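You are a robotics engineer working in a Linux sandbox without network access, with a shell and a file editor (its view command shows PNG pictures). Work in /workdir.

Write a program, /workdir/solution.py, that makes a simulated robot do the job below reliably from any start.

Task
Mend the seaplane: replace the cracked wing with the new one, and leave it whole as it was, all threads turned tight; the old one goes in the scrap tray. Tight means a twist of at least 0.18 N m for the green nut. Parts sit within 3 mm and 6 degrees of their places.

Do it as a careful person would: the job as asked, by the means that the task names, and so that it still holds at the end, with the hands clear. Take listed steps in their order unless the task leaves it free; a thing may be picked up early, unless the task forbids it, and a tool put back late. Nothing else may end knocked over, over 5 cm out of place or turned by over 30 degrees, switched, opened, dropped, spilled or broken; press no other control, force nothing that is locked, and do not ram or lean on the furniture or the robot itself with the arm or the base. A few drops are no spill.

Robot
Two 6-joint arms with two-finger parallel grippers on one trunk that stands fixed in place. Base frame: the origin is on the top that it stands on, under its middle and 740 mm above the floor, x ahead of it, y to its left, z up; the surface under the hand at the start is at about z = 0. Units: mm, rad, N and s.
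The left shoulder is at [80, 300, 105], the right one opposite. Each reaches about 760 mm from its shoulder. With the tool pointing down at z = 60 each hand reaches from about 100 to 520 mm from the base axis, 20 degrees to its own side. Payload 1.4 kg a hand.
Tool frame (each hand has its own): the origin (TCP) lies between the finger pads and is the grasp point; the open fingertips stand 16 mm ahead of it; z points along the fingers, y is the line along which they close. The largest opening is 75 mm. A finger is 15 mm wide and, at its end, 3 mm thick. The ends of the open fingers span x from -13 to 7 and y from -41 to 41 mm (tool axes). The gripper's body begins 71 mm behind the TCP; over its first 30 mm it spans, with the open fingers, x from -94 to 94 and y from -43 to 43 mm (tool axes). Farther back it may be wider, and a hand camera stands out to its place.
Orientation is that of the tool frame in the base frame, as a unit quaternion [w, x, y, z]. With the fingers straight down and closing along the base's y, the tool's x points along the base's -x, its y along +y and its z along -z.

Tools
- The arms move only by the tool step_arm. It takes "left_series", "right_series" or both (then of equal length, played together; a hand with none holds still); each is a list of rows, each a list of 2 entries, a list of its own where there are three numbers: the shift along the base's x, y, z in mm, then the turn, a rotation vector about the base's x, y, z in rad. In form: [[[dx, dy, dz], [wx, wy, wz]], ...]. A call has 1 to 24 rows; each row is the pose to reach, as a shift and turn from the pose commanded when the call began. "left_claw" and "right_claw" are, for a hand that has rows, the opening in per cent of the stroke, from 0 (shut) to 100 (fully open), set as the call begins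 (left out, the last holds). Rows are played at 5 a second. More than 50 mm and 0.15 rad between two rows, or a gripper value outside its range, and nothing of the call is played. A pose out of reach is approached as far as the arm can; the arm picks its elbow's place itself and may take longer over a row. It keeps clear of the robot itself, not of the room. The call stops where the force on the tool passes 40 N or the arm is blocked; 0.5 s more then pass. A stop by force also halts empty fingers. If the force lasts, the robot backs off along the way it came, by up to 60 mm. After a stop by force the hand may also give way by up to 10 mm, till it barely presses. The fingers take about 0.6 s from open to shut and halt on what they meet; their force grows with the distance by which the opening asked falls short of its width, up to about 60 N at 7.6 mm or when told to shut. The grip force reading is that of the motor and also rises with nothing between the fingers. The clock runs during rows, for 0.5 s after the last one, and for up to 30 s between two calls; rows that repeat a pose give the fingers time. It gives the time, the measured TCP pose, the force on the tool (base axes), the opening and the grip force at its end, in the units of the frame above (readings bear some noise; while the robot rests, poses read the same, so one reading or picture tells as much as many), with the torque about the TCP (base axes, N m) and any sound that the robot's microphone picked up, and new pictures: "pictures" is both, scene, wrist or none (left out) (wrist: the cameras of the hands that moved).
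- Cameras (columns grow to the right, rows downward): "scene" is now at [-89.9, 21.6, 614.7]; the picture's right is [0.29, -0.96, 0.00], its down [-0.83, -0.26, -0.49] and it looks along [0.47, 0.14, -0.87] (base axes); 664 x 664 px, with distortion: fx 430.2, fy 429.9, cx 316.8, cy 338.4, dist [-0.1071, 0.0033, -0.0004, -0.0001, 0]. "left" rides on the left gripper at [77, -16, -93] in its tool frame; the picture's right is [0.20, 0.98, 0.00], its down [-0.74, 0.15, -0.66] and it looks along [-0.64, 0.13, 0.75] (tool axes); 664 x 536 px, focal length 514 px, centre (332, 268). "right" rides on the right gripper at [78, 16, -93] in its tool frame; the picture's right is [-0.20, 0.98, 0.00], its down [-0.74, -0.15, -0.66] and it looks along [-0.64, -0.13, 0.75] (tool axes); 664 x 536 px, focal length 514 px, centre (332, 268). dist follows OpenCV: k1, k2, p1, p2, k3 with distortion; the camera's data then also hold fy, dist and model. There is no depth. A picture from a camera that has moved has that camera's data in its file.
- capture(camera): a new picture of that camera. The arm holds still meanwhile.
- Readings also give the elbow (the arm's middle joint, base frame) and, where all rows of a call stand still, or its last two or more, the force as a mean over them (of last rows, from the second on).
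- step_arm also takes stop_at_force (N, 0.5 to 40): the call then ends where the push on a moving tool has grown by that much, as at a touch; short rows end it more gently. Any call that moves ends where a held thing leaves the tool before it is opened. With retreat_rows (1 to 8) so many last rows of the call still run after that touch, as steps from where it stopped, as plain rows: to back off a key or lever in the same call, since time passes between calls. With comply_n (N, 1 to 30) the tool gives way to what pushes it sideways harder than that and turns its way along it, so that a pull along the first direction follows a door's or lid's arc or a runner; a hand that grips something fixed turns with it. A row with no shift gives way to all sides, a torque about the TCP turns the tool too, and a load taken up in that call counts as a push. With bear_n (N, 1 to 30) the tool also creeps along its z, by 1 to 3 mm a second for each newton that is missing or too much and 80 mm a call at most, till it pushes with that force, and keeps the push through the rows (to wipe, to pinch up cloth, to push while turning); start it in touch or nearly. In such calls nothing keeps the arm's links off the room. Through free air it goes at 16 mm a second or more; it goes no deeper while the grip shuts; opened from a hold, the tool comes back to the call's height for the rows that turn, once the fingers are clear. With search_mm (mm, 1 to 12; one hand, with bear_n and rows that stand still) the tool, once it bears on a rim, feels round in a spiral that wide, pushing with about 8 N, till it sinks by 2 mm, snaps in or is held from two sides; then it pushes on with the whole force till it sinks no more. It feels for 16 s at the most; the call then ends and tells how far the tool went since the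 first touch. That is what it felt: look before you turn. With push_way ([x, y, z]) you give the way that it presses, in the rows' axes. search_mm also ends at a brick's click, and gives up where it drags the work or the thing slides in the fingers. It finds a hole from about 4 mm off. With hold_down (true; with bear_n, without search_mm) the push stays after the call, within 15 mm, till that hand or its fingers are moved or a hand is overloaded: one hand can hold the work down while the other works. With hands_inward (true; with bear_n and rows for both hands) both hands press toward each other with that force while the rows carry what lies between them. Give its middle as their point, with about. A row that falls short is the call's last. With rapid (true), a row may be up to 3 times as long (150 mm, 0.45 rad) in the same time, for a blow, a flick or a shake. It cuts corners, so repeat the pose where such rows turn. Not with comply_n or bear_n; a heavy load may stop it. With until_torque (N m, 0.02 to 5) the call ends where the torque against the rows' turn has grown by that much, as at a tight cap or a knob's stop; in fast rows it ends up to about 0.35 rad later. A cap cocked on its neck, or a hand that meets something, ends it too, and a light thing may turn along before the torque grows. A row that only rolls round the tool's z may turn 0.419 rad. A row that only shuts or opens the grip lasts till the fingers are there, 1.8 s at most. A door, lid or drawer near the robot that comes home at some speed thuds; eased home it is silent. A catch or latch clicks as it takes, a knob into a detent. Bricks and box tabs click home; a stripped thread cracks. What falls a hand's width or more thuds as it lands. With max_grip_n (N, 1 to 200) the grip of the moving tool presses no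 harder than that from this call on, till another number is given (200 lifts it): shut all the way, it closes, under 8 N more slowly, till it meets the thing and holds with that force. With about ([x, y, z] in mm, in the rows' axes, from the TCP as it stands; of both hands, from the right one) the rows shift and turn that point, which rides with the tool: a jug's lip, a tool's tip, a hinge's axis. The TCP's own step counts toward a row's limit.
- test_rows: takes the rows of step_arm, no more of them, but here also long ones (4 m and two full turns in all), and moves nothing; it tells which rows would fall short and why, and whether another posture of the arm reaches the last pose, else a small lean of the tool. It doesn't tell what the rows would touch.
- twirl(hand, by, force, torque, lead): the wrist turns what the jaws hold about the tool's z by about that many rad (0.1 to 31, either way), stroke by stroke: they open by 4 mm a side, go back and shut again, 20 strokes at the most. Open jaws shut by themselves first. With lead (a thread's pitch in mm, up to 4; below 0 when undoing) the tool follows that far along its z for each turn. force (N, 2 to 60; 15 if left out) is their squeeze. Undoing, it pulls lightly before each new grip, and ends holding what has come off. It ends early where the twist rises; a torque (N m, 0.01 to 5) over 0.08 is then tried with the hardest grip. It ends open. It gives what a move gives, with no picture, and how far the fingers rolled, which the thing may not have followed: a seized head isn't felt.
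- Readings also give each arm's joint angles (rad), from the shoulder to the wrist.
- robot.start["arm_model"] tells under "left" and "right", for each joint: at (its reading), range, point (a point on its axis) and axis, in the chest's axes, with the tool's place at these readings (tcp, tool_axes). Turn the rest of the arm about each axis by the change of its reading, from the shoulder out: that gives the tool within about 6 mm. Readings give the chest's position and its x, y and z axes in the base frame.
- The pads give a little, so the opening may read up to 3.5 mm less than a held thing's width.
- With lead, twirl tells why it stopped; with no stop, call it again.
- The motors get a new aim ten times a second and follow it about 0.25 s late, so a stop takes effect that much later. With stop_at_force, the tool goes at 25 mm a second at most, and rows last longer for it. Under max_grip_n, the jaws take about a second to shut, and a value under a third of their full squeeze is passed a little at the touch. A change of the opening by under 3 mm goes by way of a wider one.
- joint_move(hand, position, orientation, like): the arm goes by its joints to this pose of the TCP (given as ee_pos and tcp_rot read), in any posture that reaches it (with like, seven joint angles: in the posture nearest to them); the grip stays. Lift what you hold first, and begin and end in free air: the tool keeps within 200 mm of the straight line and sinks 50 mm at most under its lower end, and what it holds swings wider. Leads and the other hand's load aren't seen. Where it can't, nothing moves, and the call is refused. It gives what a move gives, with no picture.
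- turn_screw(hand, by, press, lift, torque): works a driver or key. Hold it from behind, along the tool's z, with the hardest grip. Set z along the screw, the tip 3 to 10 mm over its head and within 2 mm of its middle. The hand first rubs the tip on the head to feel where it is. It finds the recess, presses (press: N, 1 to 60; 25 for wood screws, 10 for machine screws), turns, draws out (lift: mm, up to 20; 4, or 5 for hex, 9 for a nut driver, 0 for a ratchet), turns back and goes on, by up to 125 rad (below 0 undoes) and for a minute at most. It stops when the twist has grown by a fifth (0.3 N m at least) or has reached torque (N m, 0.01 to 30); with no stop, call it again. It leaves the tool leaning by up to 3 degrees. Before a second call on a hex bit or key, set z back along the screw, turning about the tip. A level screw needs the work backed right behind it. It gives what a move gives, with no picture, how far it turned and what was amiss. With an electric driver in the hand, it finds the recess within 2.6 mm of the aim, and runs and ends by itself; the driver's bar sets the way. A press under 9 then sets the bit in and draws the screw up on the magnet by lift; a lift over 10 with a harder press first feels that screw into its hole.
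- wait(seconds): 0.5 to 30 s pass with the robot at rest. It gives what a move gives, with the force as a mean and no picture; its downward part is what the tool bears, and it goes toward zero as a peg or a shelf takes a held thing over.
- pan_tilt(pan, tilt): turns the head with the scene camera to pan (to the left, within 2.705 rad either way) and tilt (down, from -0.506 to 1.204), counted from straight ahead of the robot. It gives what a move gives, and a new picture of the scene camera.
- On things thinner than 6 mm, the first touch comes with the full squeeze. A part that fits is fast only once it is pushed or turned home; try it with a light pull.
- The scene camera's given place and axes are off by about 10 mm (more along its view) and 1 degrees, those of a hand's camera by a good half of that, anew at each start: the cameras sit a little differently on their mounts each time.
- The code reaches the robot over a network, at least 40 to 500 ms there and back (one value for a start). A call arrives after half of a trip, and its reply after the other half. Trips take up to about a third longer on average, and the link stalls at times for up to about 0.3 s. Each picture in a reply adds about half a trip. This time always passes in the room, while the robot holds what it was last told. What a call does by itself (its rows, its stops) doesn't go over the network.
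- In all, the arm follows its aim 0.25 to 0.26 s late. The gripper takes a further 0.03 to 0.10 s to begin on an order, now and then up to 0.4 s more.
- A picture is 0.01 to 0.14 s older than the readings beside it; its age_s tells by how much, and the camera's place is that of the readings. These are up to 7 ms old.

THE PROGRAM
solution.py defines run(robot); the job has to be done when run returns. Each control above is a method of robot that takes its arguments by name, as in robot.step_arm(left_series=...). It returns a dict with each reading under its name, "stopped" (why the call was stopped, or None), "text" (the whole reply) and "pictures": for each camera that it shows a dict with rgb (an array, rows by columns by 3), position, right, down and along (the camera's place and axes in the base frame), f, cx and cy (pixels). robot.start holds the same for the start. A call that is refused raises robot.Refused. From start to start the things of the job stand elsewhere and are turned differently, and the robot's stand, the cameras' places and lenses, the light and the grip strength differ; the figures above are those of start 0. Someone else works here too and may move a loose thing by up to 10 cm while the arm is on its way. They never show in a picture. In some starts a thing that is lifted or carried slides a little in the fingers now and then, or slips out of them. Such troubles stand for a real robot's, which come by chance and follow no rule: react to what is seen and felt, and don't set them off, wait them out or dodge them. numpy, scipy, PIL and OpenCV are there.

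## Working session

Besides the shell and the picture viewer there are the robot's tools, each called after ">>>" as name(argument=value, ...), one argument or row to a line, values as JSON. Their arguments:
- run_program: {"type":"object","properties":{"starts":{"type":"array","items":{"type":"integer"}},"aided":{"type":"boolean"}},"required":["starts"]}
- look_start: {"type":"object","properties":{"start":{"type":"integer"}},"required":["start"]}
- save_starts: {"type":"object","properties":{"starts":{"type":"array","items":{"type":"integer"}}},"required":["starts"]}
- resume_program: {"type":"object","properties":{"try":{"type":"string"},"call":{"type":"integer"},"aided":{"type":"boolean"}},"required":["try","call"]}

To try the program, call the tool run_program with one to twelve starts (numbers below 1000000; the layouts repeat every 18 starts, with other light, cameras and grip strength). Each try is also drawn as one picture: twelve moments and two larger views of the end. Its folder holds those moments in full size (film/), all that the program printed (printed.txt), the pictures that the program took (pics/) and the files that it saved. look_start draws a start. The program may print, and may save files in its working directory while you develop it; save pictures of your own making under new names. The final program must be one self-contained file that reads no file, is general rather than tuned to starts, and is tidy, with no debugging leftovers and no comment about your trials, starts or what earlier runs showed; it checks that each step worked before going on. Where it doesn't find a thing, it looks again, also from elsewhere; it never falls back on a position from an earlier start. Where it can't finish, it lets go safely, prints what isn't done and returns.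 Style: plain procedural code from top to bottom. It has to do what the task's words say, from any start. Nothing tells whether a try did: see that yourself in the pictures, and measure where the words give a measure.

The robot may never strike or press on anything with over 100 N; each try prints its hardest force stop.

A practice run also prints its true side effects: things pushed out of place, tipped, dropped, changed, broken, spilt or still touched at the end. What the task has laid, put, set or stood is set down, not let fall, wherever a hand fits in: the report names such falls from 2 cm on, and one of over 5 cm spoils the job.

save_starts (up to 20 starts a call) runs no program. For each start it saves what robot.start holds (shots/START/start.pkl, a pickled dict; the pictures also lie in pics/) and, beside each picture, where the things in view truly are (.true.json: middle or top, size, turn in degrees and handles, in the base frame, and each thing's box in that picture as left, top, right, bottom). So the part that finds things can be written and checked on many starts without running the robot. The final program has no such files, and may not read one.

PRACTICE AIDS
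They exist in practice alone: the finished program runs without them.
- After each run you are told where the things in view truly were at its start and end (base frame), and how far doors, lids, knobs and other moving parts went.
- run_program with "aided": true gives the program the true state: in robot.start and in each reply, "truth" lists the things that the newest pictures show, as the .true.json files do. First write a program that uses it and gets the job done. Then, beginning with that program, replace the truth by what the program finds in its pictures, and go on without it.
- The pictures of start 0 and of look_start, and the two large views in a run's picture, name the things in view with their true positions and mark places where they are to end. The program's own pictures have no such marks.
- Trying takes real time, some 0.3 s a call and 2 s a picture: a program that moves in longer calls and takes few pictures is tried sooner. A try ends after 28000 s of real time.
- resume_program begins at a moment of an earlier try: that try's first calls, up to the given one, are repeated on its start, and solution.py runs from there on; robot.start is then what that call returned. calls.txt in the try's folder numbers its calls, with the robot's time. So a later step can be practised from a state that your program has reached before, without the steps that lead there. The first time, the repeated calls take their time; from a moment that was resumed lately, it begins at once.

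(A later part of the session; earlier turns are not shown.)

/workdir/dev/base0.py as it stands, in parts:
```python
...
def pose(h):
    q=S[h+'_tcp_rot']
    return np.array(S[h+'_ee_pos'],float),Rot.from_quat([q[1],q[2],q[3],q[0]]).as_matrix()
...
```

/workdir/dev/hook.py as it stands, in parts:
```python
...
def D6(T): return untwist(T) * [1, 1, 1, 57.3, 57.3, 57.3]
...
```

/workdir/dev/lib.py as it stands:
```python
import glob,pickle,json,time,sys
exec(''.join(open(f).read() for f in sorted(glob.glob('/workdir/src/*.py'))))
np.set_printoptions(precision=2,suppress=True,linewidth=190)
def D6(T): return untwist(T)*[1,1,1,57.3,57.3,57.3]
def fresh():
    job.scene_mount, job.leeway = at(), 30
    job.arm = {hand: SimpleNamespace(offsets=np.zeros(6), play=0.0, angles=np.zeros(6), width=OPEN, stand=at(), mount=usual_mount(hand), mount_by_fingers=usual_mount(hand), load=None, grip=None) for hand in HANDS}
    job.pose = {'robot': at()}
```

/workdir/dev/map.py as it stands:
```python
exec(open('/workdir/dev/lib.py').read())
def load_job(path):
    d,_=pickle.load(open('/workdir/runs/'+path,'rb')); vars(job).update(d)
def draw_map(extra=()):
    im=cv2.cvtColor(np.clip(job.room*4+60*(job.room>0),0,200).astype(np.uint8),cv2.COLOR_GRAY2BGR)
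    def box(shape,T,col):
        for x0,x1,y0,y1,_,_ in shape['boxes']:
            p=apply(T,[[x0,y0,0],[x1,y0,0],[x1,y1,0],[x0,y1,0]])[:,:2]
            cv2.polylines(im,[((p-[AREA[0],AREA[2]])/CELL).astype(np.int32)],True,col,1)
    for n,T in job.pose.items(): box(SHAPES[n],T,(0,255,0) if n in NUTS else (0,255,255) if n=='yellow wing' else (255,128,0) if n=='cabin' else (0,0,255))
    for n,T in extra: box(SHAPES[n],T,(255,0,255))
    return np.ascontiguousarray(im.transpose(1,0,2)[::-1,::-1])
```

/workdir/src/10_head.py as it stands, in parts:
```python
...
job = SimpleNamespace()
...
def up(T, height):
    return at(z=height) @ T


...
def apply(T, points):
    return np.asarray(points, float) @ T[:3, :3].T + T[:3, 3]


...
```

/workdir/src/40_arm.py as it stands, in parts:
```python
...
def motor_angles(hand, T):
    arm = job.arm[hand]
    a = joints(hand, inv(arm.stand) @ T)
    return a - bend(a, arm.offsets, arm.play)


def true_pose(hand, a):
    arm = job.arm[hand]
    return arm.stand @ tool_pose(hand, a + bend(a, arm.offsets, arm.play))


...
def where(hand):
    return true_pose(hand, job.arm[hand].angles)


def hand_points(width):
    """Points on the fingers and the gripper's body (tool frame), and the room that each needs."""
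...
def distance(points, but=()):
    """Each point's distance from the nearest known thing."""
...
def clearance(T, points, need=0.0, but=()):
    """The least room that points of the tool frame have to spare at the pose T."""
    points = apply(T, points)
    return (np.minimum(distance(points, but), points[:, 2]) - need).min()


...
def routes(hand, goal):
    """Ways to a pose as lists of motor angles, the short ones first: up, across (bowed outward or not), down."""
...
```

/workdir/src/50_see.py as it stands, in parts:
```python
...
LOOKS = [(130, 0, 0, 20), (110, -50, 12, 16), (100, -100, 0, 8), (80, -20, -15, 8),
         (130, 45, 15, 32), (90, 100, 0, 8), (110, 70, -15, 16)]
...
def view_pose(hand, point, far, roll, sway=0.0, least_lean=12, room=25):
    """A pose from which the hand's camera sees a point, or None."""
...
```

```bash
cd /workdir && for r in 15 7; do grep "sight_on_studs\|RAISED\|recover" runs/017_start$r/log.txt | cut -c1-150 | awk '{printf "%s\n",$0}' | sed 's/sight_on_studs = //' | tail -n +10 | head -45; echo; done
```

```text
[123] True AT [ -33.     0.   142.9 -177.8    0. ] z 142.94 drift [ 4.8  6.5  0.  12.9  0. ]
[131] True AT [-33.    0.  143.6 -58.5   0. ] z 143.56 drift [ 4.7  6.1  0.  13.3  0. ]
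[140] True AT [-33.    0.  144.3  62.2   0. ] z 144.33 drift [ 4.8  6.3  0.  13.   0. ]
[149] True AT [-33.    0.  145.  178.5   0. ] z 144.97 drift [ 4.   4.4  0.  12.3  0. ]
[158] True AT [-33.    0.  145.6 -61.6   0. ] z 145.64 drift [ 4.3  3.7  0.  12.7  0. ]
[167] True AT [-33.    0.  146.4  58.4   0. ] z 146.39 drift [ 4.6  3.3  0.  12.9  0. ]
[176] True AT [-33.    0.  147.1 178.7   0. ] z 147.09 drift [ 4.8  3.2  0.  12.7  0. ]
[185] True AT [-33.    0.  147.5 -65.8   0. ] z 147.50 drift [ 5.6  3.2  0.  13.3  0. ]
[194] True AT [-33.    0.  147.6  53.7   0. ] z 147.63 drift [ 6.6  2.8  0.  13.8  0. ]
[203] True AT [-33.    0.  147.5 178.    0. ] z 147.51 drift [ 7.2  2.7  0.  13.8  0. ]
[210] True AT [-33.    0.  147.7 -62.8   0. ] z 147.67 drift [ 7.2  2.   0.  14.   0. ]
[219] True AT [-33.    0.  136.   -0.1   0. ] z 136.01 drift [ 7.2  2.   0.  14.   0. ]
[229] True AT [-33.    0.  136.  -66.9   0. ] z 136.04 drift [ 8.1  4.3  0.  13.   0. ]
[238] True AT [-33.    0.  135.9 -72.5   0. ] z 135.94 drift [11.8  5.2  0.  12.9  0. ]
[247] True AT [-33.    0.  135.9 -76.    0. ] z 135.89 drift [13.2  4.3  0.  13.   0. ]
[256] True AT [-33.    0.  135.8 -77.2   0. ] z 135.83 drift [13.3  5.4  0.  12.8  0. ]
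[265] True AT [-33.    0.  135.8 -78.2   0. ] z 135.80 drift [14.1  5.3  0.  12.7  0. ]
[274] True AT [-33.    0.  135.7 -79.1   0. ] z 135.66 drift [14.7  4.5  0.  13.   0. ]
[283] True AT [-33.    0.  135.5 -84.5   0. ] z 135.52 drift [15.4  3.5  0.  13.1  0. ]
[292] False AT [-33.7   0.4 136.  -93.1   0. ] z 136.00 drift [15.4  3.5  0.  13.1  0. ]
[292] recover first nut
[295]   travel RAISED Refused('row 1 steps farther than a row can; nothing moved')
[295]  refind_plane RAISED Refused('row 1 steps farther than a row can; nothing moved')
[295] recover RAISED Refused('row 1 steps farther than a row can; nothing moved')
    recover(name)
  File "solution.py", line 1326, in recover

[105] True AT [ -33.     0.   141.1 -123.8    0. ] z 141.14 drift [-1.5 -7.4  0.   6.2  0. ]
[113] True AT [-33.    0.  141.8  -2.1   0. ] z 141.82 drift [-2.  -7.   0.   6.5  0. ]
[122] True AT [-33.    0.  142.5 117.3   0. ] z 142.47 drift [-2.1 -5.8  0.   6.4  0. ]
[129] True AT [ -33.     0.   143.1 -124.1    0. ] z 143.14 drift [-2.  -7.4  0.   7.7  0. ]
[136] True AT [-33.    0.  143.8  -5.1   0. ] z 143.80 drift [-2.9 -8.5  0.   8.2  0. ]
[145] True AT [-33.    0.  144.4 114.1   0. ] z 144.42 drift [-3.2 -9.2  0.   9.1  0. ]
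[153] True AT [ -33.     0.   145.1 -130.7    0. ] z 145.11 drift [ -3.2 -10.1   0.    9.8   0. ]
[162] True AT [-33.    0.  145.7 -12.    0. ] z 145.72 drift [ -3.5 -11.7   0.   10.6   0. ]
[171] True AT [-33.    0.  146.4 106.6   0. ] z 146.41 drift [ -3.5 -11.9   0.   12.2   0. ]
[179] True AT [ -33.     0.   147.1 -134.3    0. ] z 147.06 drift [ -3.8 -13.    0.   12.5   0. ]
[187] True AT [-33.    0.  147.8 -16.    0. ] z 147.78 drift [ -4.5 -14.6   0.   13.7   0. ]
[194] True AT [-33.    0.  147.4 -36.5   0. ] z 147.43 drift [ -4.4 -15.1   0.   13.7   0. ]
[203] True AT [-33.   0. 136.   0.   0.] z 135.96 drift [ -4.4 -15.1   0.   13.7   0. ]
[212] True AT [-33.    0.  137.  172.6   0. ] z 136.98 drift [ -6.8 -16.7   0.   17.6   0. ]
[218] True AT [-33.    0.  136.7 159.8   0. ] z 136.67 drift [ -7.6 -16.9   0.   17.5   0. ]
[227] True AT [-33.    0.  137.5 -69.1   0. ] z 137.54 drift [ -8.2 -16.6   0.   18.1   0. ]
[237] True AT [-33.    0.  138.4 109.2   0. ] z 138.45 drift [ -8.1 -18.2   0.   19.9   0. ]
[247] True AT [-33.    0.  139.4 -71.4   0. ] z 139.45 drift [ -8.1 -19.3   0.   20.5   0. ]
[256] True AT [-33.    0.  140.6 107.5   0. ] z 140.61 drift [ -9.3 -20.7   0.   21.3   0. ]
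[266] True AT [-33.    0.  141.7 -74.1   0. ] z 141.69 drift [ -9.9 -22.4   0.   22.5   0. ]
[275] True AT [-33.    0.  142.7 101.8   0. ] z 142.66 drift [-11.  -23.2   0.   22.6   0. ]
[284] True AT [ -33.     0.   143.3 -137.3    0. ] z 143.26 drift [-11.6 -24.2   0.   22.8   0. ]
[292] True AT [-33.    0.  144.2  41.    0. ] z 144.18 drift [-11.1 -24.3   0.   23.6   0. ]
[301] True AT [-33.    0.  144.9 160.6   0. ] z 144.91 drift [-11.2 -24.9   0.   24.    0. ]
[310] True AT [-33.    0.  145.7 -79.7   0. ] z 145.66 drift [-11.9 -25.5   0.   24.4   0. ]
[319] True AT [-33.    0.  146.4  37.4   0. ] z 146.43 drift [-12.4 -27.6   0.   25.9   0. ]
[327] True AT [-33.    0.  147.2 153.2   0. ] z 147.18 drift [-13.4 -29.2   0.   26.4   0. ]
[336] True AT [-33.    0.  147.8 -81.2   0. ] z 147.81 drift [-13.8 -29.4   0.   26.5   0. ]
[359]  True AT [ 33.   -0.  146.9  -8.6   0. ] z 146.86 drift [-13.9 -30.    0.   27.    0. ]
[361]  True AT [ 33.   -0.  146.7  -9.    0. ] z 146.73 drift [-13.1 -30.4   0.   26.8   0. ]
[363]  True AT [ 33.   -0.  146.8  -7.7   0. ] z 146.76 drift [-13.7 -30.4   0.   26.9   0. ]
[371] True AT [ 33.   -0.  148.  135.4   0. ] z 147.96 drift [-12.7 -30.3   0.   26.7   0. ]
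[406]  choose_spot RAISED Stuck('there is no free spot for the yellow wing')
[406] put_aside RAISED Stuck('there is no free spot for the yellow wing')
```

```bash
cd /workdir && grep -n "^\[21[0-9]\]" runs/017_start15/log.txt | cut -c1-190; echo; grep "^\[19[4-9]\]\|^\[20[0-3]\]\|^\[21[0-2]\]" runs/017_start7/log.txt | cut -c1-190
```

```text
253:[210] TRUTH {'green nut': [(351, -74, 148, -150, 0), (355, -140, 136, -87, 0)]}
254:[210]  fit#69 n5 r37 112/145=0.77 d [-0.1 -0.8  0.5 -0.1  0.1  0.2] sd [0.3 0.2 0.3 0.1 0.1 0.1]
255:[210]  fit#70 n1 r10 43/46=0.93 d [ 0.   0.  -0.3 -0.  -0.  -0.4] sd [0.1 0.1 0.2 0.2 0.2 1. ]
256:[210] sight_on_studs = True AT [-33.    0.  147.7 -62.8   0. ] z 147.67 drift [ 7.2  2.   0.  14.   0. ]
257:[211] roll = None r [346.  -88.2 156.3 178.3   7.8] F[ 0.8  0.3 -0.2] Mz 0.04 w44.1 err[-2.2  1.9 -2.5  1. ] spare 8
258:[212] glide = None r [346.8 -90.2 158.5 177.7   8. ] F[-1.2  0.3 -1. ] Mz -0.01 w44.1 err[-1.4 -0.1 -0.2  0.2] spare 8
259:[213] glide = None r [347.9 -89.9 162.2 177.7   8.2] F[1.  0.7 0.6] Mz 0.02 w44.1 err[-0.3  0.2  3.5  0.3] spare 8
260:[214] glide = None r [348.3 -90.7 160.  177.1   7.9] F[1.1 2.4 2.5] Mz 0.01 w44.1 err[ 0.1 -0.6  1.2  0.5] spare 8
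261:[215] close_on = True r [348.4 -90.7 157.8 176.9   7.6] F[-0.2 -0.6  0.1] Mz 0.01 w26.6
262:[216] roll = None r [357.2 -96.9 158.2 -64.    7.5] F[3.2 2.1 2.5] Mz -0.26 w26.6 err[ 5.1 -5.2 -0.9  2.1] spare 3
263:[217] glide = None r [354.4 -92.6 158.  -61.8   7.6] F[ 0.  -1.6  0.3] Mz -0.13 w26.6 err[ 2.4 -1.  -0.3  0.6] spare 3
264:[219] TRUTH {'seaplane b': [(366, -29, 70, 31, 0)], 'cabin bloc': [(383, -58, 100, 31, 0)], 'yellow win': [(383, -58, 123, 31, 0)], 'green nut': [(355, -75, 148, -29, 0), (411, -41, 136,
265:[219]  fit#71 n5 r37 5/146=0.03 d [-0.5 -1.  -0.  -0.   0.   1.8] sd [0.8 0.6 0.6 0.2 0.2 0.8]
266:[219]  fit#72 n5 r15 216/282=0.77 d [ 1.  -3.1  0.7 -0.  -0.1 -1.9] sd [0.2 0.2 0.1 0.1 0.1 0.1]
267:[219]  fit#73 n1 r10 4/48=0.08 d [ 0.  -0.  -0.4 -0.  -0.   2.8] sd [0.1 0.1 1.4 0.2 0.2 4.1]
268:[219]  fit#74 n1 r10 4/48=0.08 d [  0.   -0.    0.   -0.   -0.  -13.6] sd [0.1 0.1 1.5 0.2 0.2 2.9]
269:[219]  fit#75 n1 r10 4/48=0.08 d [ 0.   0.   0.   0.  -0.   5.4] sd [0.1 0.1 1.5 0.2 0.2 2.8]
270:[219]  fit#76 n1 r10 41/48=0.85 d [ 0.  -0.  -1.  -0.  -0.  -0.1] sd [0.1 0.1 0.2 0.2 0.2 1.2]
271:[219] sight_on_studs = True AT [-33.    0.  136.   -0.1   0. ] z 136.01 drift [ 7.2  2.   0.  14.   0. ]

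[194] TRUTH {'green nut': [(282, 38, 148, -86, 0), (325, -12, 136, -49, 0)]}
[194]  fit#71 n5 r31 197/297=0.66 d [ 0.  -0.5  0.3  0.1  0.1  0. ] sd [0.2 0.2 0.2 0.1 0.1 0.1]
[194]  fit#72 n1 r10 44/48=0.92 d [ -0.   -0.1  -0.3  -0.    0.  -20.5] sd [0.1 0.1 0.2 0.2 0.2 1.3]
[194] sight_on_studs = True AT [-33.    0.  147.4 -36.5   0. ] z 147.43 drift [ -4.4 -15.1   0.   13.7   0. ]
[195] roll = None l [280.5  35.3 161.8  62.4  12.1] F[-0.9  0.6 -1. ] Mz 0.05 w43.7 err[-0.1  0.1  3.1  0.5] spare 5
[196] glide = None l [280.8  35.6 160.6  62.4  11.9] F[-0.1 -0.4  0.2] Mz 0.00 w43.7 err[0.3 0.3 1.9 0.4] spare 5
[197] glide = None l [280.3  35.1 156.7  62.6  11.9] F[-0.7  0.5 -0.8] Mz 0.00 w43.7 err[-0.3 -0.1 -2.   0.6] spare 5
[198] glide = None l [280.7  34.5 157.   62.8  11.9] F[-0.8  1.  -0.9] Mz 0.00 w43.7 err[ 0.1 -0.7 -1.7  0.4] spare 5
[199] close_on = True l [280.2  34.5 157.3  62.7  12.1] F[-0.9  0.6 -0.3] Mz 0.01 w26.6
[200] roll = None l [ 277.8   29.   157.  -157.5   12.4] F[-2.2  1.8 -0.7] Mz -0.08 w26.6 err[ 1.  -2.2 -2.3  0.9] spare 3
[201] glide = None l [ 277.4   28.9  157.7 -155.8   12.1] F[-0.5  0.5  0.7] Mz -0.05 w26.6 err[ 0.6 -2.2  0.7  0.9] spare 4
[203] TRUTH {'seaplane b': [(252, 69, 70, 88, 0)], 'cabin bloc': [(285, 68, 100, 88, 0)], 'yellow win': [(285, 68, 123, 88, 0)], 'green nut': [(283, 35, 148, 55, 0), (286, 101, 136, 88, 0)],
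[203]  fit#73 n5 r33 10/371=0.03 d [ 0.1 -0.3 -0.   0.  -0.   2. ] sd [0.4 0.6 0.6 0.2 0.2 0.2]
[203]  fit#74 n5 r15 272/408=0.67 d [ 2.4  2.6  0.1 -0.   0.  -2.9] sd [0.2 0.2 0.2 0.1 0.1 0.1]
[203]  fit#75 n1 r10 5/25=0.20 d [ 0.  -0.  -0.   0.   0.  15.5] sd [0.1 0.1 1.5 0.2 0.2 2.1]
[203]  fit#76 n1 r10 7/25=0.28 d [ -0.    0.   -0.   -0.    0.  -23.8] sd [0.1 0.1 1.5 0.2 0.2 2.3]
[203]  fit#77 n1 r10 7/25=0.28 d [-0.  0. -0.  0.  0. -4.] sd [0.1 0.1 1.5 0.2 0.2 2.3]
[203]  fit#78 n1 r10 28/28=1.00 d [ 0.  0. -1.  0. -0.  0.] sd [0.1 0.1 0.2 0.2 0.2 1.5]
[203] sight_on_studs = True AT [-33.   0. 136.   0.   0.] z 135.96 drift [ -4.4 -15.1   0.   13.7   0. ]
[210] glide = None l [ 281.7   96.1  149.3 -128.6   12.6] F[ 1.  -0.1  2.8] Mz 0.02 w26.4 err[-1.7  3.5 -0.1  1. ] spare 4
[212] TRUTH {'seaplane b': [(251, 71, 70, 91, 0)], 'cabin bloc': [(284, 71, 100, 91, 0)], 'yellow win': [(285, 72, 123, 92, 0)], 'green nut': [(285, 39, 147, -40, 0), (284, 105, 137, -97, 0)
[212]  fit#79 n5 r39 111/239=0.46 d [-2.7 -1.  -0.1 -0.1  0.1  3.9] sd [0.3 0.3 0.2 0.1 0.1 0.1]
[212]  fit#80 n1 r10 34/48=0.71 d [ 0.   0.1  0.   0.  -0.  -2.9] sd [0.1 0.1 0.2 0.2 0.2 1.3]
[212] sight_on_studs = True AT [-33.    0.  137.  172.6   0. ] z 136.98 drift [ -6.8 -16.7   0.   17.6   0. ]
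```

```bash
cd /workdir && cat > /tmp/a.py <<'E'
exec(open('/workdir/dev/map.py').read())
load_job('017_start3/jobX.pkl');hand='left'
print({n:D6(p)[[0,1,5]] for n,p in job.pose.items()})
far,roll,sway,lean=LOOKS[5]
goal=view_pose(hand, up(job.pose['body'], 105)[:3, 3], far, roll, sway, lean, 24)
print(D6(goal),np.degrees(motor_angles(hand,goal)),np.degrees(job.arm[hand].angles))
points,need=hand_points(75)
print([clearance(T,points,need) for T in (where(hand),goal)])
for k,path in enumerate(routes(hand,goal)):
    if k%7==0:
        c=[]
        for a in path:
            P=apply(true_pose(hand,a),points);d={n:(distance(P,[m for m in job.pose if m!=n])-need).min() for n in job.pose};n=min(d,key=d.get);c.append(f'{n[:3]}{d[n]:.0f}')
        print(k,*c)
E
python3 /tmp/a.py
```

```text
{'robot': array([0., 0., 0.]), 'body': array([286.37,  27.93, -78.45]), 'cracked wing': array([286.37,  27.93, -78.45]), 'cabin': array([286.37,  27.93, -78.45]), 'yellow wing': array([286.37,  27.93, -78.45]), 'first nut': array([279.77,  60.26, -78.45]), 'second nut': array([292.98,  -4.4 , -78.45]), 'tray': array([ 347.5, -165. ,    0. ]), 'leaflet': array([550., -35.,   3.])}
[264.68  30.91 193.57 -74.06 159.69 -17.88] [-44.31   3.75  -3.37 -12.96  -1.59  92.  ] [-82.41 -33.51  18.28 -17.55  34.6   70.86]
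[np.float64(25.73089896094443), np.float64(36.526214957970346)]
0 rob12 rob-2 rob-6 rob-19 rob-9 rob1 rob13 rob24 rob30 rob48 fir47 fir37
7 rob25 rob26 rob11 rob-3 rob-8 rob-18 rob-4 rob5 rob20 rob28 rob38 rob58 rob82 fir82 fir65 fir50 fir37
14 rob25 rob24 rob25 rob26 rob11 rob-3 rob-6 rob-15 rob-5 rob5 rob19 rob28 rob38 rob58 rob82 fir82 fir65 fir50 fir37
21 rob25 rob26 rob4 rob-7 rob-24 rob-25 rob-15 rob4 rob9 rob20 rob31 rob43 rob56 rob69 rob82 fir82 fir65 fir50 fir37
28 rob22 rob19 rob17 rob17 rob17 rob19 rob22 rob25 rob30 rob14 rob-1 rob-1 rob-10 rob-11 rob-10 rob5 rob10 rob26 rob26 rob37 rob53 rob72 fir64 fir50 fir37
35 rob4 rob-7 rob-18 rob-28 rob-12 rob-1 rob5 rob15 rob26 rob37 rob48 rob58 rob64 rob70 rob76 rob82 rob87 fir69 fir51 fir37
42 rob22 rob19 rob17 rob17 rob17 rob19 rob22 rob25 rob30 rob14 rob-0 rob4 rob-5 rob-6 rob6 rob15 rob30 rob36 rob48 rob67 rob73 rob79 fir85 fir67 fir50 fir37
49 rob22 rob19 rob17 rob17 rob17 rob19 rob22 rob25 rob30 rob9 rob-8 rob-11 rob-11 rob-19 rob-7 rob7 rob16 rob25 rob36 rob47 rob58 rob64 rob70 rob76 rob82 rob87 fir69 fir51 fir37
```

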